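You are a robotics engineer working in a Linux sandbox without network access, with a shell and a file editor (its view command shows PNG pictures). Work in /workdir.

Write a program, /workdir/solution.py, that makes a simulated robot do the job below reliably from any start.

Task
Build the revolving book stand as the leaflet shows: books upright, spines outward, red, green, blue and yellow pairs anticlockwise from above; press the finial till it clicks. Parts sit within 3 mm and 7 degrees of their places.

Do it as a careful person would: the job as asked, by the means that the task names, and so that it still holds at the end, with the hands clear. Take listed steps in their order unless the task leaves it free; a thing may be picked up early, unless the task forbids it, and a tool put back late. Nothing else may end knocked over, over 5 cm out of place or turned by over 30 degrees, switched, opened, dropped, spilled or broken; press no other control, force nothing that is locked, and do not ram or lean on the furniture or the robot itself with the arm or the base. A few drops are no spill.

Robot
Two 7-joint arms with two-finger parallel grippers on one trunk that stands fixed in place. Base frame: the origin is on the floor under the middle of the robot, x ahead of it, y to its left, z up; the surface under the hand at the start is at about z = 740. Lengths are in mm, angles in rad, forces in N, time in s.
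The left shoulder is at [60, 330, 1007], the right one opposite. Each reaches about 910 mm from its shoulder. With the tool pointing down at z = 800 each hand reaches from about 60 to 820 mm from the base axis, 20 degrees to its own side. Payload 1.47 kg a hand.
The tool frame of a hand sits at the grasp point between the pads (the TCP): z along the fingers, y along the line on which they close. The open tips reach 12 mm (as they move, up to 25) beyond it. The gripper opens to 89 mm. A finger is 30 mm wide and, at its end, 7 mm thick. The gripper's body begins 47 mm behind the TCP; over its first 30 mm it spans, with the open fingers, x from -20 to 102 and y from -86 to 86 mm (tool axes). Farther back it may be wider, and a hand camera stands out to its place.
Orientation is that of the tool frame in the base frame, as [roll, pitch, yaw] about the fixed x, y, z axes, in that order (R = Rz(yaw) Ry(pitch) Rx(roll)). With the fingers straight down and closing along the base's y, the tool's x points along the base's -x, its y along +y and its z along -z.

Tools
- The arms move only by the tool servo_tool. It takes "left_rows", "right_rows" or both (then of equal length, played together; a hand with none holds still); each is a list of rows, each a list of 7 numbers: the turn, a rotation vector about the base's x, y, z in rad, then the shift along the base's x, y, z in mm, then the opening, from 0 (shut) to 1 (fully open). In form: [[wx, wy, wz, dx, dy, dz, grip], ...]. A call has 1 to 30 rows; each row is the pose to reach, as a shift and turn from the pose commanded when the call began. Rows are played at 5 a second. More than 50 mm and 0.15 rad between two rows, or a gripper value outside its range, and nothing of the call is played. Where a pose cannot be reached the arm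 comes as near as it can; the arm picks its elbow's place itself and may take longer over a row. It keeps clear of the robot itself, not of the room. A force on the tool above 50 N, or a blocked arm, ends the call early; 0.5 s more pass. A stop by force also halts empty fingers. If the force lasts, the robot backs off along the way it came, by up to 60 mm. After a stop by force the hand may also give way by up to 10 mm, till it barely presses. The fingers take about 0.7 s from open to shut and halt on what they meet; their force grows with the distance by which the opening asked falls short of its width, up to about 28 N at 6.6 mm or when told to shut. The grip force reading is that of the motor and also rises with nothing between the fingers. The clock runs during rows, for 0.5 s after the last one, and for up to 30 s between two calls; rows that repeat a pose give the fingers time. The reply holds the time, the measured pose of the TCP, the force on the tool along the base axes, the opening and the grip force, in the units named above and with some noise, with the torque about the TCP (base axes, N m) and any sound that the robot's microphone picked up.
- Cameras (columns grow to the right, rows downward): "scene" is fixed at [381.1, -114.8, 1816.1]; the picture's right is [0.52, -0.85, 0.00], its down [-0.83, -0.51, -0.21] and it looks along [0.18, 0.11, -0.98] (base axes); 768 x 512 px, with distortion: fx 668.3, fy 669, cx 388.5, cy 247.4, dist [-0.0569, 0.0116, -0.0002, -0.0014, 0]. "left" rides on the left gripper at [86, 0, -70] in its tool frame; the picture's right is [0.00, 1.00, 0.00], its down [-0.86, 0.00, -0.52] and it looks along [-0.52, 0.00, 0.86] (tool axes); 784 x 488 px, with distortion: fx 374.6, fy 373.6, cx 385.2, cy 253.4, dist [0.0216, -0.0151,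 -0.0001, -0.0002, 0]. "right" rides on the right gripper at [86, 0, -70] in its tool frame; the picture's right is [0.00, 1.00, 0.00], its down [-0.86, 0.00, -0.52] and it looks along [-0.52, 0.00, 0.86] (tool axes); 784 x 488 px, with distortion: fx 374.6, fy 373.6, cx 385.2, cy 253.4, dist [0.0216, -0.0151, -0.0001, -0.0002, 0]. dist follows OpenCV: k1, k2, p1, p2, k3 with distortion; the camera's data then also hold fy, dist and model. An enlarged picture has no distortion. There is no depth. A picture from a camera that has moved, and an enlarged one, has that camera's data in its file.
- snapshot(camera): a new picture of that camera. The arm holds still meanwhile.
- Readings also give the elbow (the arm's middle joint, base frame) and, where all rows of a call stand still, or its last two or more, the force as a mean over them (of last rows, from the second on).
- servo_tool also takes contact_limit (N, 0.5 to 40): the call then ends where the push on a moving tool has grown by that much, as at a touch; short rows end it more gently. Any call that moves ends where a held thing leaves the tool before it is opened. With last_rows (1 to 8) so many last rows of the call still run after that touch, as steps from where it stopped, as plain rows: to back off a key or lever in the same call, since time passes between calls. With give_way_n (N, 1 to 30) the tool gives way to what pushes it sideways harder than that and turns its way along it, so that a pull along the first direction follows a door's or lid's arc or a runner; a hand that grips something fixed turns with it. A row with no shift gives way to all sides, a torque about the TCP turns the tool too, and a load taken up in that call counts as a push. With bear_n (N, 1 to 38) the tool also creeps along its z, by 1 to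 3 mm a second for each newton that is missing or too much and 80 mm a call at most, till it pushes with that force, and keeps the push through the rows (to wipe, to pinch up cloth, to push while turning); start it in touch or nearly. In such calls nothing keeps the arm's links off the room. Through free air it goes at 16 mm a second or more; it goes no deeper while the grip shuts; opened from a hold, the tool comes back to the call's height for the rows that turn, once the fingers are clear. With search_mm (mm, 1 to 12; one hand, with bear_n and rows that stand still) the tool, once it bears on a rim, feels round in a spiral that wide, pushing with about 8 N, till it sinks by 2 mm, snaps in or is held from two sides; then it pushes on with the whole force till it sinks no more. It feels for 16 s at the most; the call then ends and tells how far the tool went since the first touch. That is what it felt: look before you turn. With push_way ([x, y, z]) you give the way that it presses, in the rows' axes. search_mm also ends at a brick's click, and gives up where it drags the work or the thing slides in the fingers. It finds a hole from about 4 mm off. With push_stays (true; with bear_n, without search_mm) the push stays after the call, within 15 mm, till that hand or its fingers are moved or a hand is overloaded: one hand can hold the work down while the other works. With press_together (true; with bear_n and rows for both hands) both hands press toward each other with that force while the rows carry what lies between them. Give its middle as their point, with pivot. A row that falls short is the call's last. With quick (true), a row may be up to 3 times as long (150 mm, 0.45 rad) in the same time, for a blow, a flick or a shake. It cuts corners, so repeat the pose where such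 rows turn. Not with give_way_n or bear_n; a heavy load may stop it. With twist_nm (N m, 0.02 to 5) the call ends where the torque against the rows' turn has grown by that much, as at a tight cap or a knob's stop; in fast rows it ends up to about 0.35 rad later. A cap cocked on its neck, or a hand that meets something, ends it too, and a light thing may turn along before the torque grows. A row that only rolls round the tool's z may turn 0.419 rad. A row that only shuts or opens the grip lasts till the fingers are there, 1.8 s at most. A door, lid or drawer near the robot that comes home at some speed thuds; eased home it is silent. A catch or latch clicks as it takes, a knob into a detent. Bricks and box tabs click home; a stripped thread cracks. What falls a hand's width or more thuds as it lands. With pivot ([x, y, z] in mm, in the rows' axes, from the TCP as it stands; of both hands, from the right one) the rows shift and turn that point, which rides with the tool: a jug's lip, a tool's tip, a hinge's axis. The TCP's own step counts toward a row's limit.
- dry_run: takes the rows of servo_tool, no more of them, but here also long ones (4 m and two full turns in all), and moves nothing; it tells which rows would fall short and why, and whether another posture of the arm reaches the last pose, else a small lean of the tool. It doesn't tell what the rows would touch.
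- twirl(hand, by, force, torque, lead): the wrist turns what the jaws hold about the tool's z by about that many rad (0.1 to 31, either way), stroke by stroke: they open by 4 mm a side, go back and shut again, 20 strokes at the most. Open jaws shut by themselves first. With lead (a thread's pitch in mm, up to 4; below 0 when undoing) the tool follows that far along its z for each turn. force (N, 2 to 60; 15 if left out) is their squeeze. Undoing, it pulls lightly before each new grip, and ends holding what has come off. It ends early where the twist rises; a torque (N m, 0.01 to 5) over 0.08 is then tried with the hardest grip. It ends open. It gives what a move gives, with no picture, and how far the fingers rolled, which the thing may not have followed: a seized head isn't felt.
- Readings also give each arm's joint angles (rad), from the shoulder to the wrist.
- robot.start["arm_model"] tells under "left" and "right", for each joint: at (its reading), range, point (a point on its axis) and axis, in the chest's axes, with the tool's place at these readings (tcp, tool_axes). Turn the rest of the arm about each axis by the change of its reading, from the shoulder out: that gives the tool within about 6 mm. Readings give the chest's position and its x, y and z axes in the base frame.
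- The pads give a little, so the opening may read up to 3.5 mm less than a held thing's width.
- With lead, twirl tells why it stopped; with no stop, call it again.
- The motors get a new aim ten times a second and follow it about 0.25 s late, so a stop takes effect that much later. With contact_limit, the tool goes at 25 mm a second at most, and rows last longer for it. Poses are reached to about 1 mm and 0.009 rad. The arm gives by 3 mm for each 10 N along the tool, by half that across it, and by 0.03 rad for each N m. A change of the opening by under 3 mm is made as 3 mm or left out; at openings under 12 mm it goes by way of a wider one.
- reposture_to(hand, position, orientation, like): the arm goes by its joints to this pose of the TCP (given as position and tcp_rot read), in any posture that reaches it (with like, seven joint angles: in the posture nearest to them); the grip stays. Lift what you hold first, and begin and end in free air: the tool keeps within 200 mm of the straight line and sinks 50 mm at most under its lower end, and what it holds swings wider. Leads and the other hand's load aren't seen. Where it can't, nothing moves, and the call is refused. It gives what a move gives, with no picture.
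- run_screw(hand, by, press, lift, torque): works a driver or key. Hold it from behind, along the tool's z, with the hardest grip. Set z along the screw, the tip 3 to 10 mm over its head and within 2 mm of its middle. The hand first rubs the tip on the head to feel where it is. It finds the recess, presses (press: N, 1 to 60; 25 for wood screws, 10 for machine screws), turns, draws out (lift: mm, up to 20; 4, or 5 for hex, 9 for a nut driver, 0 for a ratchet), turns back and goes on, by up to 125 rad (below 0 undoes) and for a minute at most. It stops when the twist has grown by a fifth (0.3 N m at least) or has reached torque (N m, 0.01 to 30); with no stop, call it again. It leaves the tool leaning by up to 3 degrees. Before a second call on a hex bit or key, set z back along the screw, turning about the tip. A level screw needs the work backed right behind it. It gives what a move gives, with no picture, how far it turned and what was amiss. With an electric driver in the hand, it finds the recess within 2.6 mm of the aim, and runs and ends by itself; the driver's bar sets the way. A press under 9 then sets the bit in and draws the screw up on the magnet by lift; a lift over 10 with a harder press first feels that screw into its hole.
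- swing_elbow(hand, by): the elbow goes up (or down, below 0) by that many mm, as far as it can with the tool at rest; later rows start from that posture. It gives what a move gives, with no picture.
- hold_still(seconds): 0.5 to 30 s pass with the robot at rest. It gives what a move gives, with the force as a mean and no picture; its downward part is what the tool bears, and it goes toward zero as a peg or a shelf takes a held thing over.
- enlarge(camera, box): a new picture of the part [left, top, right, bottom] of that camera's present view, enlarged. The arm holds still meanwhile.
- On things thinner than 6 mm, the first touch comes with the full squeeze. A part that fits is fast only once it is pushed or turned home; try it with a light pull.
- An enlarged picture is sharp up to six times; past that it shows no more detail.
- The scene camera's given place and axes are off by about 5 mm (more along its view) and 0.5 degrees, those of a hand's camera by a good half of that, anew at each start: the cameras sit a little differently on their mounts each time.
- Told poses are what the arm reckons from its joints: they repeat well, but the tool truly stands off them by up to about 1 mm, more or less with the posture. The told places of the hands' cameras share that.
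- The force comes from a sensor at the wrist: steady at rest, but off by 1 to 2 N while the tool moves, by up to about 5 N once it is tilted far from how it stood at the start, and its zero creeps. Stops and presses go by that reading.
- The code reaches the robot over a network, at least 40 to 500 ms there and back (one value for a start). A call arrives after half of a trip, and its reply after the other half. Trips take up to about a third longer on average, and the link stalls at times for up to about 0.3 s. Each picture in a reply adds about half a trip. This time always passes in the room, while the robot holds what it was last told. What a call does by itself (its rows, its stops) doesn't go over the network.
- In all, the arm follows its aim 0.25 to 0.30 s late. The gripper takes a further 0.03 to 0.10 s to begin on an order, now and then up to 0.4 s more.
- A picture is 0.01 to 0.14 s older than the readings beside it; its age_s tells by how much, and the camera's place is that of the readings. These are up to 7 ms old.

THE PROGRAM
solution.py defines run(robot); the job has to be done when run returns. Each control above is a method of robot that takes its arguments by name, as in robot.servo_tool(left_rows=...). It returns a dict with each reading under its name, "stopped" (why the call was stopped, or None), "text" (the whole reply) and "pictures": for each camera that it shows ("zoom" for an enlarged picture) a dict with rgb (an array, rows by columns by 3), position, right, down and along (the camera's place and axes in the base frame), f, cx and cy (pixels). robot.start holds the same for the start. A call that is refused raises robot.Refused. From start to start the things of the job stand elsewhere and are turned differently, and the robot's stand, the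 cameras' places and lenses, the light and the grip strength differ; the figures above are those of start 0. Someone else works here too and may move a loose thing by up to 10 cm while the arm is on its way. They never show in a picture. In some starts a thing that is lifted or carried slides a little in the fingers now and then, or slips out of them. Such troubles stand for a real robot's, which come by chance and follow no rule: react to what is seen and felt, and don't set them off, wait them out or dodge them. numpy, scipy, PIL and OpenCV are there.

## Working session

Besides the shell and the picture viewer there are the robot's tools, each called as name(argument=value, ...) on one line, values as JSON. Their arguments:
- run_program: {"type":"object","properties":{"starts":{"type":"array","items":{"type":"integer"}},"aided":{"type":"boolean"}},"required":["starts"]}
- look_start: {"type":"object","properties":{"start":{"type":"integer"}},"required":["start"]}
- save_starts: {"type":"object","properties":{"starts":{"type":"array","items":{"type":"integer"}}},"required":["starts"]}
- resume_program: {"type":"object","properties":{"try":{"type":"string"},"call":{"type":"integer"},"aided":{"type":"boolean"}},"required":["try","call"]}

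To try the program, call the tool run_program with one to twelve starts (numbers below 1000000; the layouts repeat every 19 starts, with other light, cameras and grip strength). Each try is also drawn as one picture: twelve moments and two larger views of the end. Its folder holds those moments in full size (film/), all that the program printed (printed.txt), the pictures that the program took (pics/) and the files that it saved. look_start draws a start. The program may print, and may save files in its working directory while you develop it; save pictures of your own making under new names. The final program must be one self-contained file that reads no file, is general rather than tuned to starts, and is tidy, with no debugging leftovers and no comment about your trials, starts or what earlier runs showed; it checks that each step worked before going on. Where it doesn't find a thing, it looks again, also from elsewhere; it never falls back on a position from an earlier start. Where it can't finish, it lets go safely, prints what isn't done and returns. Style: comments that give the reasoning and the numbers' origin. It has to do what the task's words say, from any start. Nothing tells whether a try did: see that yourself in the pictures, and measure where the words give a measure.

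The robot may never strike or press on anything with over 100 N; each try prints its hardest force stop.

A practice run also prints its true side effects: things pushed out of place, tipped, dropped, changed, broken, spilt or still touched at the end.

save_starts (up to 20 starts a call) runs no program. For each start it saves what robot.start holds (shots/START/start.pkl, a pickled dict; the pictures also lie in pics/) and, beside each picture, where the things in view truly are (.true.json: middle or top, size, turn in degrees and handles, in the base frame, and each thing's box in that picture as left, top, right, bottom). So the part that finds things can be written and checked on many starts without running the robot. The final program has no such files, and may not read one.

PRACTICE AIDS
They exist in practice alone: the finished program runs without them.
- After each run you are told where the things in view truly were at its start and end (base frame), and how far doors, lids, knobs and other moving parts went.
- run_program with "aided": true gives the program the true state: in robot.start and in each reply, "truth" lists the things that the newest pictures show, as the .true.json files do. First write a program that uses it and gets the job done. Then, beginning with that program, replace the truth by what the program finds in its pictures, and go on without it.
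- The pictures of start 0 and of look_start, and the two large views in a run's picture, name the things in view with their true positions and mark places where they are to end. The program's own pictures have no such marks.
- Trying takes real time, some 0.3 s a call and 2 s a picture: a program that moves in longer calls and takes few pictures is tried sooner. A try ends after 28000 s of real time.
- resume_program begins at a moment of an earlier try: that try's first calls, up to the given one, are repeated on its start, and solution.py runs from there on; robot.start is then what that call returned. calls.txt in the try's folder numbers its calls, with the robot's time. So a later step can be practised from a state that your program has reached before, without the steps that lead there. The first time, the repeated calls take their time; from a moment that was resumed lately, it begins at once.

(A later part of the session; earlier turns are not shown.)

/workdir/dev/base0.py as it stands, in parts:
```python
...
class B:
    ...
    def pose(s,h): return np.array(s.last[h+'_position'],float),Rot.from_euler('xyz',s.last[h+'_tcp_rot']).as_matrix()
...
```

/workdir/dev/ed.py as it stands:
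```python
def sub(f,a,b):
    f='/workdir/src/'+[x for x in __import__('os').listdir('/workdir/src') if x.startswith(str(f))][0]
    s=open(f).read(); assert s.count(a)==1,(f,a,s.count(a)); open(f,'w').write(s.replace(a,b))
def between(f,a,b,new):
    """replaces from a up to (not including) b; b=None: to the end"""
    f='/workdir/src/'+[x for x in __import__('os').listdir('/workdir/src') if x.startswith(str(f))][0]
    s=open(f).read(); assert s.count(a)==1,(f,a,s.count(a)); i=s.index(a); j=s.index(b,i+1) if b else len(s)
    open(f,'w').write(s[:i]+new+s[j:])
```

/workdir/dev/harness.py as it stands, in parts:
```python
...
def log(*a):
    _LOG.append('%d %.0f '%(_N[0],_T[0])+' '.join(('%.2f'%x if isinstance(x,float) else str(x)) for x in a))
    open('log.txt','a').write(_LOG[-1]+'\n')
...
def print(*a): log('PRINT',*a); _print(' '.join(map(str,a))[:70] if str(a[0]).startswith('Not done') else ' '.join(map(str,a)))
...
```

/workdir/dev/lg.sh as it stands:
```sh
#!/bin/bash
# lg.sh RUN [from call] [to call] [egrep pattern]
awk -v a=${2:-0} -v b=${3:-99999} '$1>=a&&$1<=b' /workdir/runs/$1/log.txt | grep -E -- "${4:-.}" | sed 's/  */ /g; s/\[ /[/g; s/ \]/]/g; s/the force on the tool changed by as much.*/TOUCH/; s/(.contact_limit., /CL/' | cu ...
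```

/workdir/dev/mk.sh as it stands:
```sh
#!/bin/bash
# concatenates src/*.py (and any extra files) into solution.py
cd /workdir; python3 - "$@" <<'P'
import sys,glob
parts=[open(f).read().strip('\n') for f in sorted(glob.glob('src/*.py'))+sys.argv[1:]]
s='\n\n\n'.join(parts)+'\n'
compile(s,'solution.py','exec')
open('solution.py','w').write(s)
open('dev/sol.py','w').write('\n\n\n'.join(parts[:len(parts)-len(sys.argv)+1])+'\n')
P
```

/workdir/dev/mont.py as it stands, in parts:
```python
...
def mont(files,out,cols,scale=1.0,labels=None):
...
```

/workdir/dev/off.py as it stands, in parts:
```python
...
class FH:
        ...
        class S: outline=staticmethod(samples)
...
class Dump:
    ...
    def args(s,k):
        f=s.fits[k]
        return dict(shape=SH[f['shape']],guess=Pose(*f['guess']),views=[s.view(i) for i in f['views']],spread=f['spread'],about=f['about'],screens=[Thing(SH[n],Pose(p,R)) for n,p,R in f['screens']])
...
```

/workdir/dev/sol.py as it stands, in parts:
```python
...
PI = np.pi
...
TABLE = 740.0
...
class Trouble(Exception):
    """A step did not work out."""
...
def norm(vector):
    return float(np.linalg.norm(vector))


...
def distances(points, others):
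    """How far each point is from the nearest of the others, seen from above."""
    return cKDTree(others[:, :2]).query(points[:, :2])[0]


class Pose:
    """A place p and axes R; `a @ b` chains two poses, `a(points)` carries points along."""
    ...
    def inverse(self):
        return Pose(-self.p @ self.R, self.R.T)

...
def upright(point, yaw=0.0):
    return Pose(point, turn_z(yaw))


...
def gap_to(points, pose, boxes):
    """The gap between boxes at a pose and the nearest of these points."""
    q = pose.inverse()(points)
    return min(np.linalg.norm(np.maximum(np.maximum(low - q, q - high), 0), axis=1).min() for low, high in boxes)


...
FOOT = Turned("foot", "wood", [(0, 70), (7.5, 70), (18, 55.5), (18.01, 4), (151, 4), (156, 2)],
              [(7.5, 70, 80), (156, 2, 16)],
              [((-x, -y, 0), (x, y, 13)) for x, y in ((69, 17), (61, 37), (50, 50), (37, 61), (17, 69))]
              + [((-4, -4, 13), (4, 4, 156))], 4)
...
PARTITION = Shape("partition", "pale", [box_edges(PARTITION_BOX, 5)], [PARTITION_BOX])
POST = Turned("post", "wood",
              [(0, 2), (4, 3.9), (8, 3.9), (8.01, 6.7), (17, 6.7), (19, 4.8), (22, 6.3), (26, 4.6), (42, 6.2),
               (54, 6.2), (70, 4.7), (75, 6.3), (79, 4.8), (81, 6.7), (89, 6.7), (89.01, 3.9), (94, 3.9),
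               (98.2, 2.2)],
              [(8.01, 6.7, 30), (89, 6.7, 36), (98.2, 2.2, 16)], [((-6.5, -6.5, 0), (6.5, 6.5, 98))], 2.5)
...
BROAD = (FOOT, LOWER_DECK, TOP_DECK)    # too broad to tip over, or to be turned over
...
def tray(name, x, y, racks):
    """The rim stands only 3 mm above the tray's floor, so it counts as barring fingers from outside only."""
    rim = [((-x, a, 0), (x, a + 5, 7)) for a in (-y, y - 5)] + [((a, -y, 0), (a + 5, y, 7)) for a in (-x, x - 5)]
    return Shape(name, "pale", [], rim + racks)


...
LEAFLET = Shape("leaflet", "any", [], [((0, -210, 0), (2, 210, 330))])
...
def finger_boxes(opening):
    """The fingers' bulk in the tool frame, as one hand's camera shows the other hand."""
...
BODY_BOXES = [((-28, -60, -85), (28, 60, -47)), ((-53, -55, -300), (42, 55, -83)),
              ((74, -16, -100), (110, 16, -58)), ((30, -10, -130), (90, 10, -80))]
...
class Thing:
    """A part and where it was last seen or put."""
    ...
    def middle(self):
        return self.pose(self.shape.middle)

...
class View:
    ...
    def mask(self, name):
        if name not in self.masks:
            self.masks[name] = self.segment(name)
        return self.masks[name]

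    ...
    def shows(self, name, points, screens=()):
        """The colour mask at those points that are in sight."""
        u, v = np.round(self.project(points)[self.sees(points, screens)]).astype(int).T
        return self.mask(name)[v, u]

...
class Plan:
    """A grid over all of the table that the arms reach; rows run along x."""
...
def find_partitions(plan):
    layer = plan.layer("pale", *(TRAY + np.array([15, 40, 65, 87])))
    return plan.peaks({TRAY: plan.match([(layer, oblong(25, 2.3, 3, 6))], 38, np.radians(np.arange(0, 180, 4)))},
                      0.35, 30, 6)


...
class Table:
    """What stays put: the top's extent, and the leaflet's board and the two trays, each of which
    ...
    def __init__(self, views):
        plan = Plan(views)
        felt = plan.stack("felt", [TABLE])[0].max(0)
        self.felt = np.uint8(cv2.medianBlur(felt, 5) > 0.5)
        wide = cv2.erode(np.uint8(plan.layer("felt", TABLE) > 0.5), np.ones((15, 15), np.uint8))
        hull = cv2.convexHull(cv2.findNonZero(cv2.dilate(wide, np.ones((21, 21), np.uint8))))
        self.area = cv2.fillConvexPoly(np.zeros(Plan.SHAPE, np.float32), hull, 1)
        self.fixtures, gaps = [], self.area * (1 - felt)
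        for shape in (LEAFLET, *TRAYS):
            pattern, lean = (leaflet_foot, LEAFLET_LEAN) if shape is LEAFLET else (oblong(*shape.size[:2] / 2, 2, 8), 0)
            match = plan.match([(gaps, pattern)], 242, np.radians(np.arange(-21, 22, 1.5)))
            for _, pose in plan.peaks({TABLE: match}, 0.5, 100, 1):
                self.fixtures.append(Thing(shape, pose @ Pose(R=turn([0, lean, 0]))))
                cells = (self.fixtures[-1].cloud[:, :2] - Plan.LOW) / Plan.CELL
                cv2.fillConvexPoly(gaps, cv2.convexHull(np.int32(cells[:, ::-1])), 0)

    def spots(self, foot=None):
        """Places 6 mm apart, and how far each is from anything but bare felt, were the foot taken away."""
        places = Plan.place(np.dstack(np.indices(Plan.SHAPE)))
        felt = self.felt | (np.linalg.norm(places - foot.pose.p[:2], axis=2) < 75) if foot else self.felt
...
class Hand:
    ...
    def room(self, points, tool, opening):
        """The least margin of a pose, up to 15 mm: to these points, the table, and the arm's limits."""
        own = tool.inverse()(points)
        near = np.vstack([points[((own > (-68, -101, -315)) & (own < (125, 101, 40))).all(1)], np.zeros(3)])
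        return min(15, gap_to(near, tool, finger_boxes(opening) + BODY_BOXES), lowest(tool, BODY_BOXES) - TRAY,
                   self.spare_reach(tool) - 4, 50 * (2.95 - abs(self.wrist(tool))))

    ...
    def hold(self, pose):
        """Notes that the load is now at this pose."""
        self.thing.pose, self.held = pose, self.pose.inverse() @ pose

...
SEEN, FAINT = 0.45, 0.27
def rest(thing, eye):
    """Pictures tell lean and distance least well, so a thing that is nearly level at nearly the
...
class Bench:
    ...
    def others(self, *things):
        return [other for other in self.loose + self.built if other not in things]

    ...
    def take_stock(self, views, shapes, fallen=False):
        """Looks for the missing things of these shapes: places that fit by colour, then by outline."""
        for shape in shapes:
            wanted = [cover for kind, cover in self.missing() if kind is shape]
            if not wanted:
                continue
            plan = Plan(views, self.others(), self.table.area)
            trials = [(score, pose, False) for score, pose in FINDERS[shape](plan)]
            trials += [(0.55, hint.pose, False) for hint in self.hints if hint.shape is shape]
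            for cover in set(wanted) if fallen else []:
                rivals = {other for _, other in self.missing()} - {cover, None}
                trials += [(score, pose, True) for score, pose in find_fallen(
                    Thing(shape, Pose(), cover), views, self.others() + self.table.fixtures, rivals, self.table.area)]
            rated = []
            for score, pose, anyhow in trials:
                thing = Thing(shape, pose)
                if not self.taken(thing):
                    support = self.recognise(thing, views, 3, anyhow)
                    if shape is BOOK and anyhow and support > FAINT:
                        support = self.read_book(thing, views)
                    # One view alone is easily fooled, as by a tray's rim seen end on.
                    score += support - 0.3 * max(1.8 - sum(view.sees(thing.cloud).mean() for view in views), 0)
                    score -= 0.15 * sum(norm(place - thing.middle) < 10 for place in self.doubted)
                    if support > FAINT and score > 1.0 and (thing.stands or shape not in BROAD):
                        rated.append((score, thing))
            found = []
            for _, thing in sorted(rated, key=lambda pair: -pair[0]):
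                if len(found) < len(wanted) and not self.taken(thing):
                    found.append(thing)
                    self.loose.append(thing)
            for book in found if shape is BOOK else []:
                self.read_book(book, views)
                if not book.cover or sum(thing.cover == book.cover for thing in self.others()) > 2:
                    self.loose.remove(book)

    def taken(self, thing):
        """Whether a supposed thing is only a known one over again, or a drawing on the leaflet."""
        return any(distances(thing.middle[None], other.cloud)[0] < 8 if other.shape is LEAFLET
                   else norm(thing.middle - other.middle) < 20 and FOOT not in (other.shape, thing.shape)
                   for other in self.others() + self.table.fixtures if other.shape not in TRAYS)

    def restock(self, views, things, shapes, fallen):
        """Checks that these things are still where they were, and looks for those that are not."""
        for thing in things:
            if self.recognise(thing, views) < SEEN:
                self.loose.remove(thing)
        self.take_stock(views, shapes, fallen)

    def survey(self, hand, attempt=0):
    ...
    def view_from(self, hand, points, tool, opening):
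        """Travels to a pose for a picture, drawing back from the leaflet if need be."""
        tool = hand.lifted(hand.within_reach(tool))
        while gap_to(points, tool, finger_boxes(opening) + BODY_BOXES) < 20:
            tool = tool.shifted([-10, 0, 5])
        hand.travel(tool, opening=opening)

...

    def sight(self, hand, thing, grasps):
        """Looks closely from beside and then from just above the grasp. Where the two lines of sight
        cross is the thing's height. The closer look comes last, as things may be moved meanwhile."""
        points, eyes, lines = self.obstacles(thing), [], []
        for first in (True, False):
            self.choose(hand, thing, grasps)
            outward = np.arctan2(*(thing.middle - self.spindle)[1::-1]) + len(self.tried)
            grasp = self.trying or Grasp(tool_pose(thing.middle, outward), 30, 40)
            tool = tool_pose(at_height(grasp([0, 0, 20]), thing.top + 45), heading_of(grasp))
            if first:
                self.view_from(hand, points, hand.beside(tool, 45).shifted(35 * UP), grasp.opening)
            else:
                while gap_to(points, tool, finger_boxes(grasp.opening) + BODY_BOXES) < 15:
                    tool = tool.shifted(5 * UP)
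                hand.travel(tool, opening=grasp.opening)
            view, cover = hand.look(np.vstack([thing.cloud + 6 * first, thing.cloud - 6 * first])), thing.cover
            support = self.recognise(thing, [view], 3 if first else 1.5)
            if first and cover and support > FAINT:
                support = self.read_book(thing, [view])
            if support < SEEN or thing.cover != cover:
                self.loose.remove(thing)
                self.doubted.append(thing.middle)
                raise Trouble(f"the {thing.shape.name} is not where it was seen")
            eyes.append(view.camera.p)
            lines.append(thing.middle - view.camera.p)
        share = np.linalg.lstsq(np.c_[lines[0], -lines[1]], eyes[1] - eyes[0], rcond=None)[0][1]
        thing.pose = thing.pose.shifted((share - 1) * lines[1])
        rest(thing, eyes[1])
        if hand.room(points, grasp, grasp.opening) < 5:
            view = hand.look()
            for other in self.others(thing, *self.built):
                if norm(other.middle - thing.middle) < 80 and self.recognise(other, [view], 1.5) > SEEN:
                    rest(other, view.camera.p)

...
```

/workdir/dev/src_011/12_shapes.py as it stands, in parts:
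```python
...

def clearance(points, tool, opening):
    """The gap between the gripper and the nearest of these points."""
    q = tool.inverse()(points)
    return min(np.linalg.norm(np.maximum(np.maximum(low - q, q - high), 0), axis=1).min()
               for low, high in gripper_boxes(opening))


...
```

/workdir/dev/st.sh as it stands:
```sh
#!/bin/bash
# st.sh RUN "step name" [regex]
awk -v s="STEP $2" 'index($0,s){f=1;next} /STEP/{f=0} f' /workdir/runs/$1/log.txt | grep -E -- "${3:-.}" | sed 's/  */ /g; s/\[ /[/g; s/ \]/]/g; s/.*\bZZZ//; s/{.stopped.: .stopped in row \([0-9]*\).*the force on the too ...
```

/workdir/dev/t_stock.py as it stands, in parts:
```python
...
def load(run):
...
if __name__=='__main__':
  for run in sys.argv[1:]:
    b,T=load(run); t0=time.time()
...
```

```bash
cd /workdir/dev && W=215 ./lg.sh 022_start73 30 520 'PRINT|PICK (par|fin)|RESTOCK|STEP part' | sed 's/top deck.*//; s/; post.*//' | cut -c1-200; sed -n '/^def gap_to/,/^def /p' ../src/12_shapes.py
```

```text
36 67 RESTOCK missing [('partition', None), ('partition', None), ('partition', None)] 3 finial [610. 146. 747.] -0; bearing ring [595. 49. 741.] 0; partition [482. 147. 747.] 88; 
49 114 RESTOCK missing [('partition', None), ('partition', None), ('partition', None)] 3 finial [613. 145. 746.] 0; bearing ring [598. 48. 739.] -0; partition [441. 145. 748.] 90; 
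123 243 STEP partition 1
128 248 PICK partition [440.51 145.5 747.9] yaw 89.82 lean [0. -0.] up [0. 0. 1.] bottom 748.00 grasp [440.51 145.5 835.51] yaw -90.18 lean [-0. 0.] w 5.00 room 15.00 cost 0.00 set 0.00
149 274 STEP partition 2
149 274 PRINT partition 2, attempt 1: no partition is in sight
158 288 RESTOCK missing [('partition', None), ('partition', None)] 3 partition [483. 145. 748.] 90; finial [613. 145. 746.] 0; 
174 318 RESTOCK missing [('partition', None)] 3 partition [449. -219. 761.] -115 up [-0.99 0.05 0.1]; partition [483. 145. 748.] 90; finial [612. 145. 747.] 0; 
188 349 RESTOCK missing [] 3 partition [361. -281. 747.] 90; partition [449. -219. 761.] -115 up [-0.99 0.05 0.1]; partition [483. 145. 748.] 90; finial [612. 145. 747.] 0; 
197 377 PICK partition [482.58 145.43 747.9] yaw 89.81 lean [-0. -0.] up [0. -0. 1.] bottom 748.00 grasp [482.58 145.43 835.51] yaw 89.81 lean [0. 0.] w 5.00 room 15.00 cost 0.00 set 0.00
223 409 STEP partition 3
231 421 PICK partition [443.51 -230.14 773.72] yaw -111.11 lean [-21.12 -67.78] up [-0.99 0.02 0.11] bottom 748.00
231 421 PRINT partition 3, attempt 1: there is no room for the fingers round the partition
240 437 RESTOCK missing [('partition', None), ('partition', None)] 3 finial [612. 145. 747.] 0; 
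254 467 RESTOCK missing [('partition', None)] 3 partition [655. -329. 762.] 127 up [-0.69 -0.1 0.72]; finial [612. 145. 747.] 0; 
268 496 RESTOCK missing [] 3 post [379. -248. 754.] -0; partition [367. -320. 750.] 90; partition [655. -329. 762.] 127 up [-0.69 -0.1 0.72]; finial [612. 145. 747.] 0; 
272 526 PRINT partition 3, attempt 2: the partition is not where it was seen
282 543 RESTOCK missing [('partition', None)] 3 post [379. -247. 750.] -0; partition [367. -320. 750.] 90; finial [612. 145. 747.] 0; 
295 572 RESTOCK missing [('partition', None), ('partition', None)] 3 post [379. -247. 750.] -0; finial [612. 145. 747.] -0; 
310 603 RESTOCK missing [('partition', None), ('partition', None)] 3 post [379. -247. 755.] 163; finial [612. 145. 747.] -0; 
312 628 PRINT partition 3, attempt 3: no partition is in sight
322 645 RESTOCK missing [('partition', None), ('partition', None)] 3 post [379. -248. 750.] 163; finial [612. 145. 747.] -0; 
336 676 RESTOCK missing [('partition', None)] 3 partition [398. 145. 748.] 90
348 703 RESTOCK missing [] 3 partition [342. -329. 748.] 90; partition [398. 145. 748.] 90
355 724 PICK partition [398.63 144.55 747.9] yaw 89.55 lean [-0. -0.] up [0. -0. 1.] bottom 748.00 grasp [398.63 144.55 835.51] yaw 89.55 lean [0. 0.] w 5.00 room 15.00 cost 0.00 set 0.00
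380 753 STEP partition 4
385 760 PICK partition [343.08 -321.13 732.53] yaw 89.96 lean [-4.23 1.29] up [-0.02 -0.07 1.] bottom 731.87 grasp [336.06 -326.13 827.29] yaw 89.96 lean [4.23 -0.] w 5.00 room 11.40 cost 5.50 set -0.
389 766 PRINT partition 4, attempt 1: the fingers missed the partition
399 783 RESTOCK missing [('partition', None)] 3 post [379. -248. 751.] 163; finial [612. 145. 747.] -0; 
414 811 RESTOCK missing [] 3 partition [647. -328. 767.] 119 up [-0.68 0.09 0.72]
418 827 PRINT partition 4, attempt 2: the partition is not where it was seen
430 846 RESTOCK missing [('partition', None)] 3 post [379. -247. 751.] 163; finial [612. 145. 747.] -0; 
443 872 RESTOCK missing [('partition', None)] 3 post [379. -247. 751.] 163; finial [612. 145. 747.] -0; 
454 898 RESTOCK missing [('partition', None)] 3 post [378. -246. 756.] 172; finial [612. 145. 747.] -0; 
456 923 PRINT partition 4, attempt 3: no partition is in sight
465 941 RESTOCK missing [('partition', None)] 3 post [379. -248. 751.] 172; finial [612. 145. 747.] -0; 
479 971 RESTOCK missing [] 3 partition [356. 145. 748.] 90
485 986 PICK partition [356.59 144.76 747.9] yaw 89.37 lean [-0. -0.] up [0. -0. 1.] bottom 748.00 grasp [356.59 144.76 835.51] yaw 89.37 lean [0. 0.] w 5.00 room 15.00 cost 0.00 set 0.00
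def gap_to(points, pose, boxes):
    """The gap between boxes at a pose and the nearest of these points."""
    q = pose.inverse()(points)
    return min(np.linalg.norm(np.maximum(np.maximum(low - q, q - high), 0), axis=1).min() for low, high in boxes)


class Shape:
    """A part's colour, its visible edges, boxes that block the view, and points that fill its bulk."""

    def __init__(self, name, colour, edges, boxes, bulk=None):
        self.name, self.colour, self.boxes = name, colour, boxes
        self.edges = np.vstack([np.zeros((0, 6)), *edges])
        self.cloud = np.vstack([box_points(box, 7) for box in bulk or boxes])
        self.middle = UP * self.cloud[:, 2].max() / 2

    @property
    def size(self):
        return np.ptp(self.cloud, axis=0)

    def outline(self, eye):
        return self.edges[~behind_boxes(self.edges[:, :3], eye, self.boxes)]


class Turned(Shape):
    """A turned part, from its profile of (z, radius); its outline depends on the viewpoint."""

    def __init__(self, name, colour, profile, rims, boxes, spacing):
        super().__init__(name, colour, [circle((0, 0, z), r, count) for z, r, count in rims], boxes)
        self.profile = np.array(profile, float)
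        self.flank = np.vstack([line((r0, 0, z0), (r1, 0, z1), max(1, int((z1 - z0) / spacing)))
                                for (z0, r0), (z1, r1) in zip(profile, profile[1:]) if z1 - z0 > 1])
        self.cloud = np.vstack([circle((0, 0, z), r, 4 * int(r / 4 + 2))[:, :3]
                                for a, b in zip(self.profile, self.profile[1:])
                                for z, r in np.linspace(a, b, int(norm(b - a) / 7) + 2)])

    def outline(self, eye):
        r, _, z, dr, _, dz = self.flank.T
        grazing = (r + dr / dz * (eye[2] - z)) / (np.hypot(eye[0], eye[1]) + 1e-9)
        samples = [self.edges]
        for side in (1, -1):
            a = np.arctan2(eye[1], eye[0]) + side * np.arccos(np.clip(grazing, -1, 1))
            c, s = np.cos(a), np.sin(a)
            samples.append(np.c_[r * c, r * s, z, dr * c, dr * s, dz][abs(grazing) < 1])
        samples = np.vstack(samples)
        way = eye - samples[:, :3]
        way /= np.linalg.norm(way, axis=1, keepdims=True)
        ray = samples[:, None, :3] + np.geomspace(0.7, 150, 40)[:, None] * way[:, None]
        bulk = np.interp(ray[..., 2], *self.profile.T, left=0, right=0)
        return samples[~(np.hypot(ray[..., 0], ray[..., 1]) < bulk - 0.1).any(1)]


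FOOT = Turned("foot", "wood", [(0, 70), (7.5, 70), (18, 55.5), (18.01, 4), (151, 4), (156, 2)],
              [(7.5, 70, 80), (156, 2, 16)],
              [((-x, -y, 0), (x, y, 13)) for x, y in ((69, 17), (61, 37), (50, 50), (37, 61), (17, 69))]
              + [((-4, -4, 13), (4, 4, 156))], 4)
RING = Turned("bearing ring", "brass", [(0, 18), (8, 18)], [(0, 18, 40), (8, 18, 60), (8, 4.4, 30)],
              [((-16, -16, 0), (16, 16, 8))], 3)
LOWER_DECK = Shape("lower deck", "wood", [
    fourfold(line((75, -75, 15), (75, 75, 15), 24), line((75, -75, 0), (75, 75, 0), 8),
             circle((HOLE_AT, HOLE_AT, 15), 4.25, 16),
             line((18, -10.75, 15), (70, -10.75, 15), 10), line((18, -16.25, 15), (70, -16.25, 15), 10),
             line((15.5, -15.5, 95), (15.5, 15.5, 95), 8)),
    circle((0, 0, 95), 4.55, 24)],
    [((-75, -75, 0), (75, 75, 15)), ((-15.5, -15.5, 15), (15.5, 15.5, 95))])
TOP_DECK = Shape("top deck", "wood", [
    fourfold(line((75, -75, 8), (75, 75, 8), 24), line((75, -75, 0), (75, 75, 0), 8),
             circle((HOLE_AT, HOLE_AT, 8), 4.75, 20)),
    circle((0, 0, 22), 18, 30), circle((0, 0, 22), 4.4, 24)],
    [((-75, -75, 0), (75, 75, 8)), ((-13, -13, 8), (13, 13, 22))])
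PARTITION_BOX = ((-25.85, -2.5, 0.1), (25.85, 2.5, 88.9))
PARTITION = Shape("partition", "pale", [box_edges(PARTITION_BOX, 5)], [PARTITION_BOX])
POST = Turned("post", "wood",
              [(0, 2), (4, 3.9), (8, 3.9), (8.01, 6.7), (17, 6.7), (19, 4.8), (22, 6.3), (26, 4.6), (42, 6.2),
               (54, 6.2), (70, 4.7), (75, 6.3), (79, 4.8), (81, 6.7), (89, 6.7), (89.01, 3.9), (94, 3.9),
               (98.2, 2.2)],
              [(8.01, 6.7, 30), (89, 6.7, 36), (98.2, 2.2, 16)], [((-6.5, -6.5, 0), (6.5, 6.5, 98))], 2.5)
FINIAL = Turned("finial", "brass", [(0, 11), (13, 11), (15.5, 5.8), (21, 9.7), (24, 9.9), (31, 4)],
                [(0, 11, 40), (0, 4.2, 20), (13, 11, 40), (31, 4, 12)], [((-10, -10, 0), (10, 10, 31))], 1.2)
FINIAL_DROOP = 0.11    # on its side it tips by this angle onto its bulb
# A book's spine faces its +x and bears a label near the top. The pages lie a little inside the covers.
BOOK = Shape("book", "white", [
    *[line((-25, y, z), (23, y, z), 8) for y in (-12.05, 12.05) for z in (0.3, 70.1)],
    *[line((-23, y, 69.2), (21, y, 69.2), 14) for y in (-9.85, 9.85)],
    *[line((x, -9.5, z), (x, 9.5, z), 10) for x, z in ((-23.5, 1.5), (-23.5, 68.5), (21.3, 69.2), (24.7, 0.5))],
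    *[line((x, side * y, 0), (x, side * y, 70), 8)
      for x, y in ((-24.2, 9.7), (-24.9, 11.9), (22.8, 12.1)) for side in (-1, 1)],
    line((24.2, -11, 69.3), (24.2, 11, 69.3), 5),
    *[line((25, -8.6, z), (25, 8.6, z), 8) for z in (44.3, 60.3)],
    *[line((25, y, 44.3), (25, y, 60.3), 5) for y in (-8.6, 8.6)]],
    [((-23.2, -11.6, 1.4), (24.4, 11.6, 68.3))], bulk=[((-25, -12, 0), (25, 12, 70))])
BOOK_REVERSED = upright([-2.2, 0, 0], PI)    # turned end for end about the middle of its pages
SAME_UPSIDE_DOWN = (RING, PARTITION, POST)
BROAD = (FOOT, LOWER_DECK, TOP_DECK)    # too broad to tip over, or to be turned over
WEIGHTS = {FOOT: 11.5, LOWER_DECK: 3.0, TOP_DECK: 1.7}    # N, by the wrist's sensor; the rest weigh under 1


def tray(name, x, y, racks):
```

View /workdir/runs/022_start73/film.png

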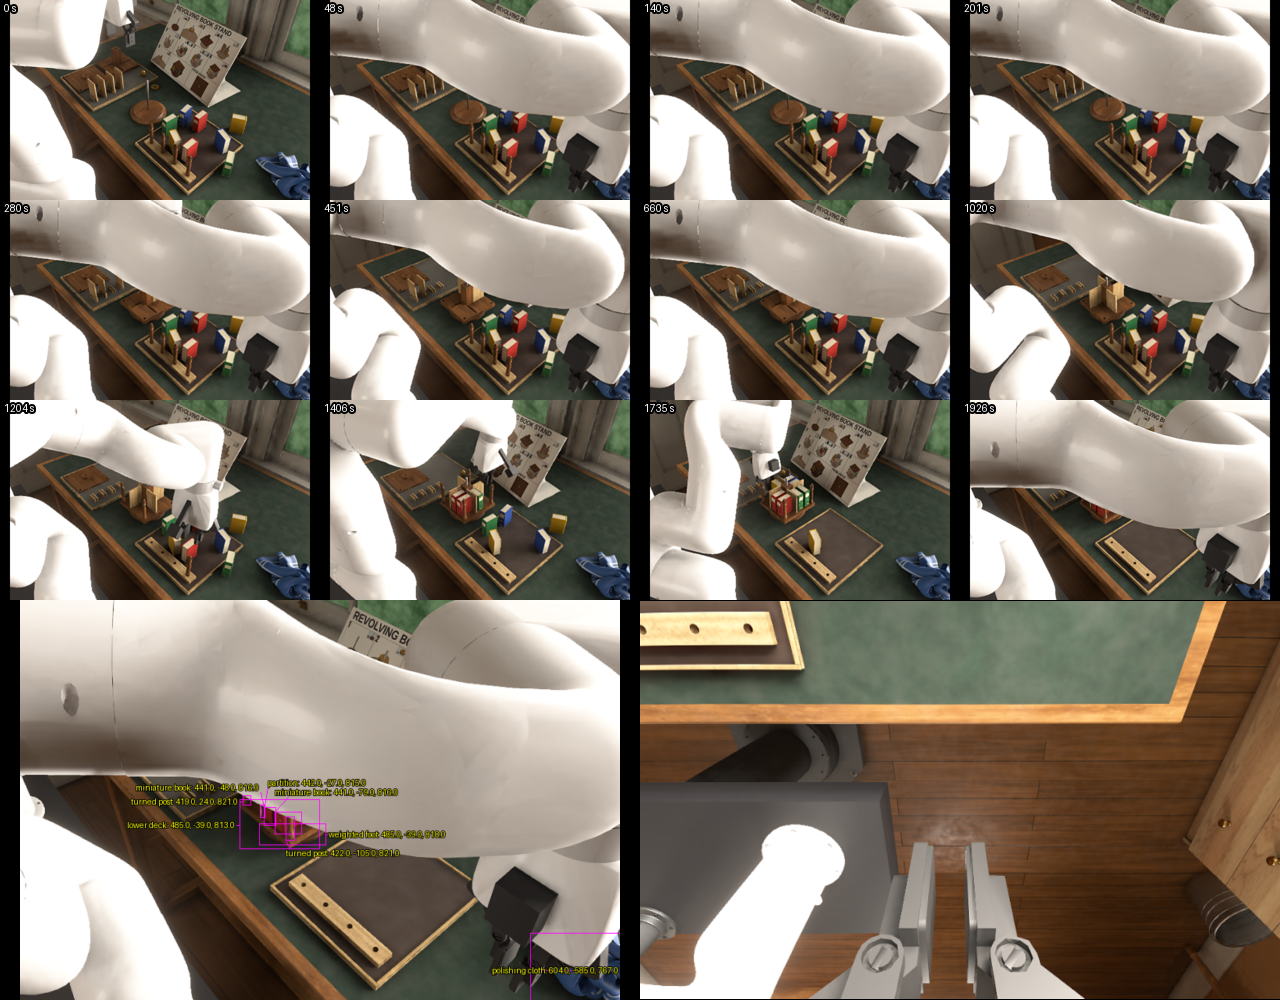

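```bash
cd /workdir/dev && export OMP_NUM_THREADS=1 OPENBLAS_NUM_THREADS=1 && cat > t_p73.py <<'E'
from t_stock import *
b,T=load(sys.argv[1]); V=b.overviews['left']; print(b.left.balance)
b.table=Table(V+b.overviews['right'])
plan=Plan(V,[],b.table.area)
print([(round(s,2),p.p.round()) for s,p in find_partitions(plan)])
out=[]
for v in V[:3]: out+= [v.rgb]
for v in V[:3]: out+= [np.uint8(np.dstack([v.mask('pale')]*3)*200+v.rgb*0.2)]
mont([cv2.resize(o,None,fx=.65,fy=.65,interpolation=cv2.INTER_AREA) for o in out],'a.png',3,1,list('abcdef'))
E
python3 t_p73.py 022_start73
```

```text
[0.96 1.   1.01]
[(0.58, array([ 694., -151.,  748.])), (0.54, array([ 742., -184.,  748.])), (0.52, array([302., 486., 748.])), (0.47, array([724., 194., 748.])), (0.47, array([439., 149., 748.])), (0.44, array([781., 215., 748.]))]
```

View /workdir/dev/a.png

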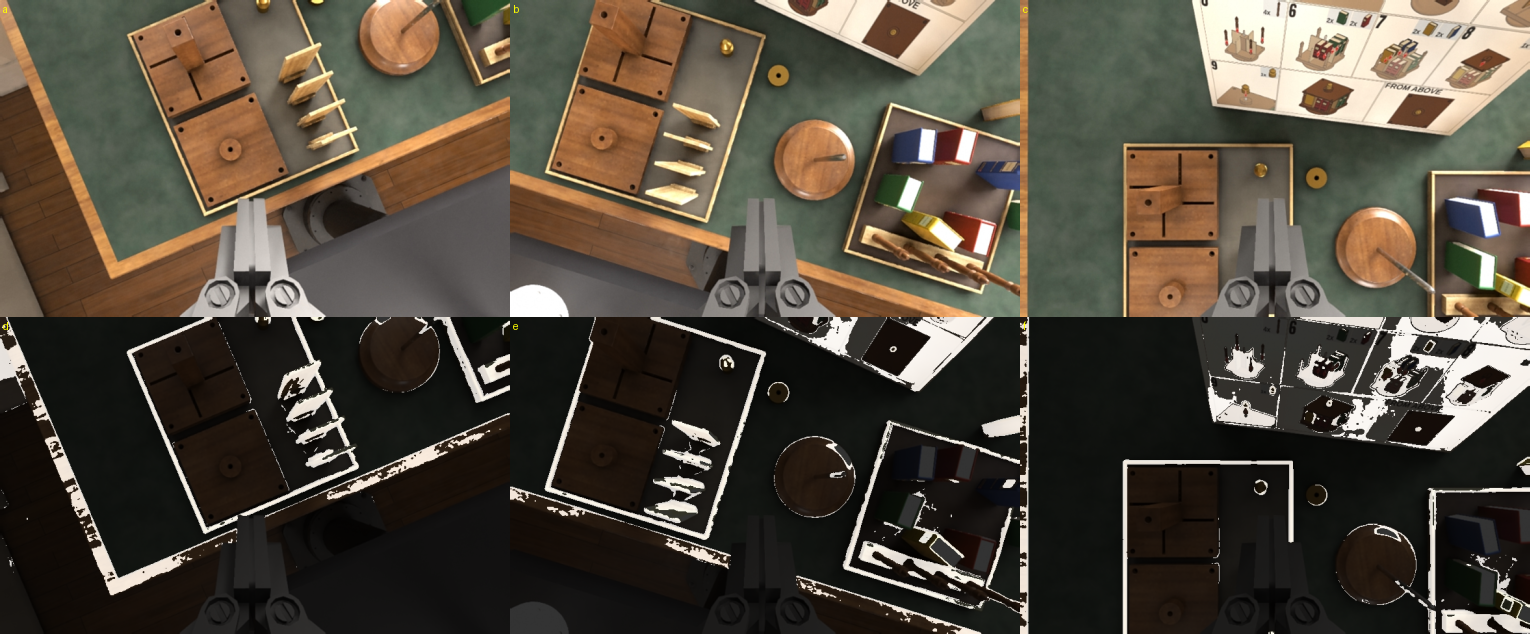

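```bash
cd /workdir/dev && sed -n '/^def tray/,/^class Thing/p' ../src/12_shapes.py; python3 - <<'E'
import glob,re
R=[]
for d in sorted(glob.glob('/workdir/runs/0[12][026]_*/log.txt')):
    if '/010' in d or '/012' in d: continue
    fits=[]
    for l in open(d):
        m=re.search(r'fit#(\d+) (.*?) \[(\d+)\] s=([\d.]+)',l)
        if m: fits.append((m[2],int(m[3]),float(m[4])))
        m=re.search(r'^(\d+) .*PICK (?:red |green |blue |yellow )?(.*?) \[.*bottom ([\d.]+)',l)
        if m:
            f=[x for x in fits if x[0]==m[2]]; vs=sorted({x[1] for x in f})[-2:]
            R.append((m[2],[max(x[2] for x in f if x[1]==v) for v in vs],d[14:25],m[1],m[3])); fits=[]
for k in sorted({r[0] for r in R}):
    Q=sorted([r for r in R if r[0]==k],key=lambda r:sum(r[1]))
    print(k,len(Q),[(r[1],r[2][1:3]+'/'+r[2][-2:],r[3],r[4][:3]) for r in Q[:5]],Q[len(Q)//2][1])
E
```

```text
def tray(name, x, y, racks):
    """The rim stands only 3 mm above the tray's floor, so it counts as barring fingers from outside only."""
    rim = [((-x, a, 0), (x, a + 5, 7)) for a in (-y, y - 5)] + [((a, -y, 0), (a + 5, y, 7)) for a in (-x, x - 5)]
    return Shape(name, "pale", [], rim + racks)


TRAYS = [tray("left tray", 170, 145, [((x - 8, -110, 8), (x + 8, -70, 23)) for x in (-130, -88, -46, -4)]),
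         tray("right tray", 135, 125, [((-110, -105, 8), (-80, 105, 18))])]
LEAFLET = Shape("leaflet", "any", [], [((0, -210, 0), (2, 210, 330))])
LEAFLET_LEAN = 0.555


def finger_boxes(opening):
    """The fingers' bulk in the tool frame, as one hand's camera shows the other hand."""
    gap, tip = opening / 2, tip_reach(opening)
    finger = [((-15, gap, tip - 42), (15, gap + 6.5, tip)),                  # the thin end
              ((-8.5, gap, tip - 18), (8.5, gap + 15, tip - 7.5)),           # the rib on its back
              ((-15, gap, tip - 52), (15, gap + 15, tip - 18)),
              ((-15, gap, tip - 55), (15, gap + 20, tip - 41)),              # the linkage
              ((-15, gap + 3, tip - 75), (15, gap + 36, tip - 52)),
              ((-15, gap + 20, tip - 85), (15, min(gap + 60, 86), tip - 62))]
    return finger + [((low[0], -high[1], low[2]), (high[0], -low[1], high[2])) for low, high in finger]


PADS = np.array([0.0, 0.0, 18.0])    # the middle of a grip
# Palm, wrist, camera and the camera's bracket.
BODY_BOXES = [((-28, -60, -85), (28, 60, -47)), ((-53, -55, -300), (42, 55, -83)),
              ((74, -16, -100), (110, 16, -58)), ((30, -10, -130), (90, 10, -80))]


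def lowest(pose, boxes):
    return pose(np.vstack([box_corners(box) for box in boxes]))[:, 2].min()


class Thing:
bearing ring 35 [([0.94, 0.92], '20/57', '114', '740'), ([0.93, 0.97], '20/59', '52', '748'), ([0.97, 0.95], '16/35', '61', '740'), ([0.94, 0.99], '20/46', '77', '748'), ([0.95, 0.99], '16/46', '59', '748')] [0.97, 1.0]
book 286 [([0.76, 0.45], '16/45', '498', '740'), ([0.58, 0.7], '20/47', '770', '748'), ([0.77, 0.62], '20/48', '520', '748'), ([0.85, 0.58], '16/31', '708', '748'), ([0.84, 0.59], '16/41', '545', '748')] [0.78, 0.96]
finial 51 [([0.56, 0.71], '22/70', '894', '740'), ([0.5, 0.92], '22/69', '802', '769'), ([0.77, 0.84], '16/35', '740', '748'), ([0.77, 0.89], '20/57', '862', '748'), ([0.8, 0.88], '20/61', '774', '740')] [0.89, 0.95]
foot 26 [([0.86, 0.88], '22/64', '97', '740'), ([0.84, 0.91], '20/52', '52', '740'), ([0.95, 0.8], '20/57', '91', '740'), ([0.9, 0.87], '22/64', '69', '740'), ([0.87, 0.93], '16/44', '35', '740')] [0.92, 0.94]
lower deck 32 [([0.89, 0.86], '16/44', '103', '748'), ([0.89, 0.87], '20/51', '102', '748'), ([0.9, 0.9], '16/39', '116', '748'), ([0.95, 0.86], '20/61', '118', '748'), ([0.91, 0.9], '22/70', '104', '748')] [0.96, 0.94]
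partition 148 [([0.72, 0.12], '22/73', '231', '748'), ([0.72, 0.59], '22/73', '385', '731'), ([0.57, 0.8], '20/52', '265', '754'), ([0.66, 0.87], '20/53', '181', '748'), ([0.68, 0.85], '20/61', '240', '748')] [0.77, 0.94]
post 127 [([0.48, 0.67], '22/66', '344', '740'), ([0.7, 0.77], '20/51', '591', '750'), ([0.7, 0.81], '16/41', '462', '750'), ([0.76, 0.75], '20/57', '367', '750'), ([0.76, 0.76], '22/71', '349', '750')] [0.8, 0.81]
top deck 39 [([0.83, 1.0], '20/48', '975', '733'), ([0.97, 0.87], '22/70', '848', '748'), ([0.85, 1.0], '20/48', '1060', '733'), ([0.98, 0.87], '20/57', '835', '748'), ([0.99, 0.87], '20/61', '751', '748')] [0.99, 0.94]
```

```bash
cd /workdir/dev && export OMP_NUM_THREADS=1 OPENBLAS_NUM_THREADS=1 && cat > t_col.py <<'E'
from off import *
import re
R=[]
for d in sorted(glob.glob('/workdir/runs/0[12][026]_*/log.txt')):
    if '/010' in d or '/012' in d: continue
    D=Dump(d.split('/')[3]); fits=[]
    for l in open(d):
        m=re.search(r'fit#(\d+) (.*?) \[(\d+)\] s=([\d.]+)',l)
        if m: fits.append((m[2],int(m[3]),float(m[4]),int(m[1])))
        m=re.search(r'^(\d+) .*PICK (.*?) \[.*bottom ([\d.]+)',l)
        if m and m[2] in('partition','finial','post','bearing ring'):
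            f=[x for x in fits if x[0]==m[2] and D.views[x[1]]['pic'].get('dist') is None]; vs=sorted({x[1] for x in f})[-2:]; sh=[]
            for v in vs:
                k=max((x for x in f if x[1]==v),key=lambda x:x[2])[3]; a=D.args(k); S=a['shape']; P=Pose(*D.fits[k]['pose'])
                pts=P(S.middle+0.8*(S.cloud-S.middle)); V=a['views'][0]
                names={'partition':['pale','wood','yellow'],'post':['wood','pale']}.get(m[2],['brass'])
                sh.append(round(float(np.r_[0,np.max([V.shows(n,pts,a['screens']) for n in names],axis=0)].mean()),2)); sh.append(round(float(np.r_[0,V.shows(S.colour,pts,a['screens'])].mean()),2))
            R.append((m[2],sh,d[14:25],m[1]))
        if m: fits=[]
for k in sorted({r[0] for r in R}):
    Q=sorted([r for r in R if r[0]==k],key=lambda r:sum(r[1][1::2]))
    print(k,len(Q),[(r[1],r[2][1:3]+'/'+r[2][-2:],r[3]) for r in Q[:6]],Q[len(Q)//2][1])
E
python3 t_col.py; echo; W=180 ./st.sh 022_start73 "yellow book 1" 'PRINT|PICK|SEE_BOOK|LOWER' | cut -c1-150; echo;  W=180 ./st.sh 022_start70 "partition 3" 'PRINT|LOWER|RESTOCK|fit#' | grep -B3 -A0 PRINT; W=250 ./lg.sh 022_start70 200 330 'PRINT|RESTOCK|PICK' | cut -c1-140; echo; W=170 ./st.sh 022_start71 "the bearing ring" | grep -B4 'attempt 1';  W=170 ./st.sh 022_start71 "red book 2" | grep -B5 'attempt 1'
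```

```text
bearing ring 35 [([0.99, 0.99, 0.93, 0.93], '16/35', '61'), ([0.99, 0.99, 0.95, 0.95], '22/73', '77'), ([0.99, 0.99, 0.96, 0.96], '20/57', '114'), ([0.99, 0.99, 0.99, 0.99], '16/31', '64'), ([0.99, 0.99, 0.99, 0.99], '16/37', '59'), ([0.99, 0.99, 0.99, 0.99], '16/39', '58')] [0.99, 0.99, 0.99, 0.99]
finial 51 [([0.2, 0.2, 0.0, 0.0], '22/69', '802'), ([0.5, 0.5, 0.67, 0.67], '22/70', '894'), ([0.77, 0.77, 0.8, 0.8], '16/31', '809'), ([0.85, 0.85, 0.75, 0.75], '22/70', '932'), ([0.81, 0.81, 0.8, 0.8], '16/46', '82'), ([0.79, 0.79, 0.83, 0.83], '20/50', '812')] [0.89, 0.89, 0.86, 0.86]
partition 148 [([0.61, 0.27, 0.94, 0.06], '22/73', '231'), ([0.92, 0.13, 0.7, 0.7], '16/35', '138'), ([0.96, 0.25, 0.64, 0.64], '16/35', '198'), ([0.97, 0.56, 0.37, 0.37], '22/73', '355'), ([0.95, 0.95, 0.2, 0.2], '22/73', '485'), ([0.98, 0.64, 0.57, 0.57], '20/47', '107')] [0.97, 0.97, 1.0, 1.0]
post 127 [([0.97, 0.52, 0.98, 0.77], '22/68', '303'), ([1.0, 0.75, 0.98, 0.57], '22/64', '343'), ([0.93, 0.88, 0.9, 0.72], '20/59', '296'), ([1.0, 0.93, 0.99, 0.7], '22/68', '329'), ([0.89, 0.87, 0.84, 0.83], '20/61', '320'), ([1.0, 0.83, 0.99, 0.89], '16/35', '384')] [0.99, 0.99, 0.98, 0.97]

889 1590 PICK yellow book [654.16 -336.37 740.] yaw 122.01 lean [0. -0.] up [0. -0. 1.] bottom 740.00 grasp [643.83 -319.83 816.92] yaw 122.01 lean [-
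911 1618 LOWER yellow book None [475.7 29.5 780.71] 780.24
918 1629 PRINT yellow book 1,attempt 1: the yellow book stands with its spine inward
931 1652 PICK yellow book [475.23 27.51 781.] yaw -89.92 lean [0. -0.] up [-0. -0. 1.] bottom 781.00 grasp [455.23 27.48 854.62] yaw -179.92 lean [-0.
947 1682 LOWER yellow book None [436.31 -459.91 739.98] 740.07
955 1694 PICK yellow book [436.41 -459.87 740.] yaw -60.03 lean [-0. -0.] up [-0. 0. 1.] bottom 740.00 grasp [446.15 -476.77 816.92] yaw 119.97 lean [
973 1721 LOWER yellow book None [475.95 28.77 780.54] 780.41
979 1726 SEE_BOOK [22.34 -0.14 0.12] yaw 0.57 lean [0.1 -0.23]
985 1738 SEE_BOOK [-0.33 -0.51 0.01] yaw 0.64 lean [-0.24 -0.2]

212 350 LOWER partition None [434.88 -98.99 770.92] 771.67
215 352 fit#200 partition [54] s=0.40 [434.69 -98.4 771.82] yaw 179.98 lean [0.19 0.66] step [-0.16 -0.49 0.15] [0.54 -0.3 0.65]
217 354 fit#201 partition [55] s=0.33 [435.37 -97.51 772.27] yaw 179.16 lean [0.73 -0.06] step [-1.26 -0.83 0.6] [-0.17 -0.85 -0.16]
217 354 PRINT partition 3,attempt 1: the partition does not sit in its place
217 354 PRINT partition 3, attempt 1: the partition does not sit in its place
225 365 RESTOCK missing [] 3 finial [668. 61. 738.] 0; partition [440. -266. 749.] 89; partition [435. -99. 771.] 179; top deck [503. 193. 7
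227 368 PRINT partition 4, attempt 1: the partition is not where it was seen
238 385 RESTOCK missing [] 3 partition [625. -357. 793.] -0 up [1. 0. 0.01]; finial [668. 61. 738.] 0; top deck [503. 193. 746.] -0; post [4
244 403 PRINT partition 4, attempt 2: the partition is not where it was seen
255 420 RESTOCK missing [('partition', None)] 3 finial [668. 61. 738.] 0; top deck [503. 193. 746.] -0; post [474. -457. 752.] 0; post [478.
271 448 RESTOCK missing [] 3 partition [539. 43. 747.] 89; finial [663. 76. 752.] -62 up [-0.99 -0. -0.11]; top deck [502. 193. 746.] -0; po
277 468 PICK partition [540.14 44.15 747.9] yaw 89.44 lean [-0. 0.] up [-0. -0. 1.] bottom 748.00 grasp [540.14 44.15 835.51] yaw 89.44 lean
326 534 RESTOCK missing [] 3 post [476. -458. 751.] 0; post [476. -348. 751.] 0; post [475. -403. 751.] 0; post [476. -291. 752.] 0; yellow 

72 162 . l ser 2 [0.2 0.3 -12.] -> [567.9,13.0,789.0] F [-0.5,0.2,0.0] o 45.60 j357 [-0.13 0.1 0.5] 
73 163 . l ser 4 [0. 0. -15.1] CL5) -> [568.1,13.1,773.1] F [0.2,0.1,0.0] o 45.60 j357 [-0.12 0.11 0.5] 
74 169 . l ser 1 [0. 0. 0.] -> [568.2,10.6,773.8] F [-0.3,-3.0,1.0] o 40.70 j357 [-0.12 0.1 0.49] 
75 170 . l ser 1 [0. 0. 0.] -> [568.2,13.3,772.8] F [0.0,0.1,0.1] o 46.30 j357 [-0.12 0.1 0.49] 
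75 170 PRINT the bearing ring,attempt 1: the fingers missed the bearing ring
495 828 . r ser 1 [0. 0. 0.] -> [554.0,-336.0,809.7] F [-0.5,0.5,-0.3] o 50.00 j357 [-0.27 0.13 -1.86] 
496 828 fit#470 book [137] s=0.54 [553.7 -329.98 748.46] yaw 10.84 lean [0.18 -0.05] step [0.9 0. 0.21] [0.14 0.05 -0.15]
497 830 . r ser 2 [-0. -0. 4.] -> [554.0,-336.1,813.6] F [-0.4,0.6,-0.8] o 50.00 j357 [-0.27 0.12 -1.86] 
498 831 . r ser 2 [-0. -0. 8.] -> [553.9,-336.1,821.5] F [-0.3,0.4,-0.6] o 50.00 j357 [-0.27 0.12 -1.85] 
499 833 . r ser 3 [-0. -0. 16.] -> [555.9,-336.3,844.3] F [-1.4,0.3,10.3] o 29.50 j357 [-0.28 0.1 -1.84] 
499 833 PRINT red book 2,attempt 1: the right arm met something
```

```bash
cd /workdir/dev && export OMP_NUM_THREADS=1 OPENBLAS_NUM_THREADS=1 && python3 - <<'E'
from ed import *
sub(12,'''TRAYS = [tray("left tray", 170, 145, [((x - 8, -110, 8), (x + 8, -70, 23)) for x in (-130, -88, -46, -4)]),
         tray("right tray", 135, 125, [((-110, -105, 8), (-80, 105, 18))])]
''','''RACK_SLOTS = (-130, -88, -46, -4)
TRAYS = [tray("left tray", 170, 145, [((x - 8, -110, 8), (x + 8, -70, 23)) for x in RACK_SLOTS]),
         tray("right tray", 135, 125, [((-110, -105, 8), (-80, 105, 18))])]
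# What the trays' racks are made to hold.
RACKED = {TRAYS[0]: [(PARTITION, upright([x, -90, 8], PI / 2)) for x in RACK_SLOTS],
          TRAYS[1]: [(POST, upright([-95, y, 10])) for y in (-84, -28, 28, 84)]}
''')
between(12,"def gap_to(","class Shape",'''def gaps_to(points, pose, boxes):
    """How far each point is from boxes at a pose."""
    q = pose.inverse()(points)
    return np.min([np.linalg.norm(np.maximum(np.maximum(low - q, q - high), 0), axis=1) for low, high in boxes], axis=0)


''')
sub(12,'''def lowest(pose, boxes):''','''def clearance(points, tool, opening):
    """The gap between the hand at a pose and the nearest of these points."""
    return gaps_to(points, tool, finger_boxes(opening) + BODY_BOXES).min()


def lowest(pose, boxes):''')
sub(20,"gap_to(near, tool, finger_boxes(opening) + BODY_BOXES)","clearance(near, tool, opening)")
sub(30,"gap_to(points, tool, finger_boxes(opening) + BODY_BOXES)","clearance(points, tool, opening)")
sub(30,"gap_to(points, tool, finger_boxes(grasp.opening) + BODY_BOXES)","clearance(points, tool, grasp.opening)")
sub(16,'''                cv2.fillConvexPoly(gaps, cv2.convexHull(np.int32(cells[:, ::-1])), 0)
''','''                cv2.fillConvexPoly(gaps, cv2.convexHull(np.int32(cells[:, ::-1])), 0)
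        self.boards = [fixture for fixture in self.fixtures if fixture.shape is LEAFLET]
        self.racked = [Thing(shape, fixture.pose @ seat) for fixture in self.fixtures
                       for shape, seat in RACKED.get(fixture.shape, [])]
''')
sub(30,"Plan(views, self.others(), self.table.area)","Plan(views, self.others() + self.table.boards, self.table.area)")
sub(30,"for hint in self.hints if hint.shape is shape]","for hint in self.hints + self.table.racked if hint.shape is shape]")
between(30,"    def taken(","    def restock(",'''    def taken(self, thing):
        """Whether a supposed thing is only a known one over again, or a drawing on the leaflet."""
        return (any(distances(thing.middle[None], board.cloud)[0] < 8 for board in self.table.boards)
                or any(norm(thing.middle - other.middle) < 20 and FOOT not in (other.shape, thing.shape)
                       for other in self.others()))

    def possible(self, thing):
        """Whether a thing can truly be there: not sunk into the table or into another part."""
        cloud = thing.cloud
        return (thing.bottom > TABLE - 7 and (thing.stands or thing.shape not in BROAD)
                and sum((gaps_to(cloud, other.pose, other.shape.boxes) == 0).mean() for other in self.others(thing)) < 0.15)

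''')
sub(30," and (thing.stands or shape not in BROAD):\n                        rated",":\n                        rated")
sub(30,"if len(found) < len(wanted) and not self.taken(thing):","if len(found) < len(wanted) and not self.taken(thing) and self.possible(thing):")
sub(30,'''            if support < SEEN or thing.cover != cover:
                self.loose.remove(thing)
                self.doubted.append(thing.middle)
                raise Trouble(f"the {thing.shape.name} is not where it was seen")
''','''            if support < SEEN or thing.cover != cover:
                raise self.lost(thing)
''')
sub(30,'''        rest(thing, eyes[1])
''','''        rest(thing, eyes[1])
        if not self.possible(thing):
            raise self.lost(thing)
''')
sub(30,'''    def sight(self, hand, thing, grasps):''','''    def lost(self, thing):
        self.loose.remove(thing)
        self.doubted.append(thing.middle)
        return Trouble(f"the {thing.shape.name} is not where it was seen")

    def sight(self, hand, thing, grasps):''')
E
grep -n "gap_to" ../src/*.py; ./mk.sh; sed -i 's/sys.argv\[1:\]:/sys.argv[1:]:/' t_stock.py; R=($(cd ../runs; ls -d 022_* 020_* 016_*)); (python3 t_stock.py ${R[@]:0:16} > /tmp/s1.txt 2>&1 &) ; timeout 570 python3 t_stock.py ${R[@]:16} > /tmp/s2.txt 2>&1; cat /tmp/s1.txt /tmp/s2.txt | cut -c1-170
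```

```text
016_start31 missing []  | red book d1 aside w50 tilt 0.00 room 11.2 cost 5 | yellow book d124 True 64s 1.6s
016_start35 missing []  | yellow book d113 True 60s 0.5s
016_start37 missing []  | red book d1 aside w24 tilt -0.00 room 15.0 cost 0 | finial d0 aside w31 tilt 0.00 room 15.0 cost 9 62s 1.8s
016_start39 missing []  | yellow book d68 aside w24 tilt 0.00 room 11.8 cost 4 60s 1.8s
016_start41 missing []  | red book d0 aside w24 tilt -0.00 room 14.2 cost 4 | finial d0 aside w31 tilt 0.00 room 15.0 cost 9 66s 1.8s
016_start44 missing []  | finial d0 aside w31 tilt 0.00 room 15.0 cost 9 65s 0.8s
016_start45 missing []  | finial d0 aside w22 tilt -0.00 room 15.0 cost 6 64s 0.6s
016_start46 missing []  | finial d0 aside w22 tilt 0.40 room 14.6 cost 8 68s 0.8s
020_start57 missing []  66s 0.4s
020_start59 missing []  60s 0.5s
020_start61 missing []  | green book d1 aside w24 tilt -0.00 room 15.0 cost 4 | yellow book d72 aside w50 tilt 0.00 room 10.9 cost 6 65s 2.7s
020_start62 missing []  | yellow book d67 aside w24 tilt 0.00 room 13.7 cost 0 | finial d0 aside w31 tilt -0.00 room 2.0 cost 9 62s 2.1s
022_start63 missing []  | red book d0 aside w50 tilt -0.00 room 15.0 cost 4 | finial d0 aside w31 tilt 0.00 room 15.0 cost 9 61s 1.9s
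022_start64 missing []  | finial d0 aside w22 tilt 0.00 room 15.0 cost 6 67s 0.7s
022_start65 missing []  | finial d0 aside w22 tilt 0.40 room 14.6 cost 8 76s 1.0s
022_start66 missing []  | finial d0 aside w31 tilt 0.00 room 15.0 cost 9 60s 0.8s
```

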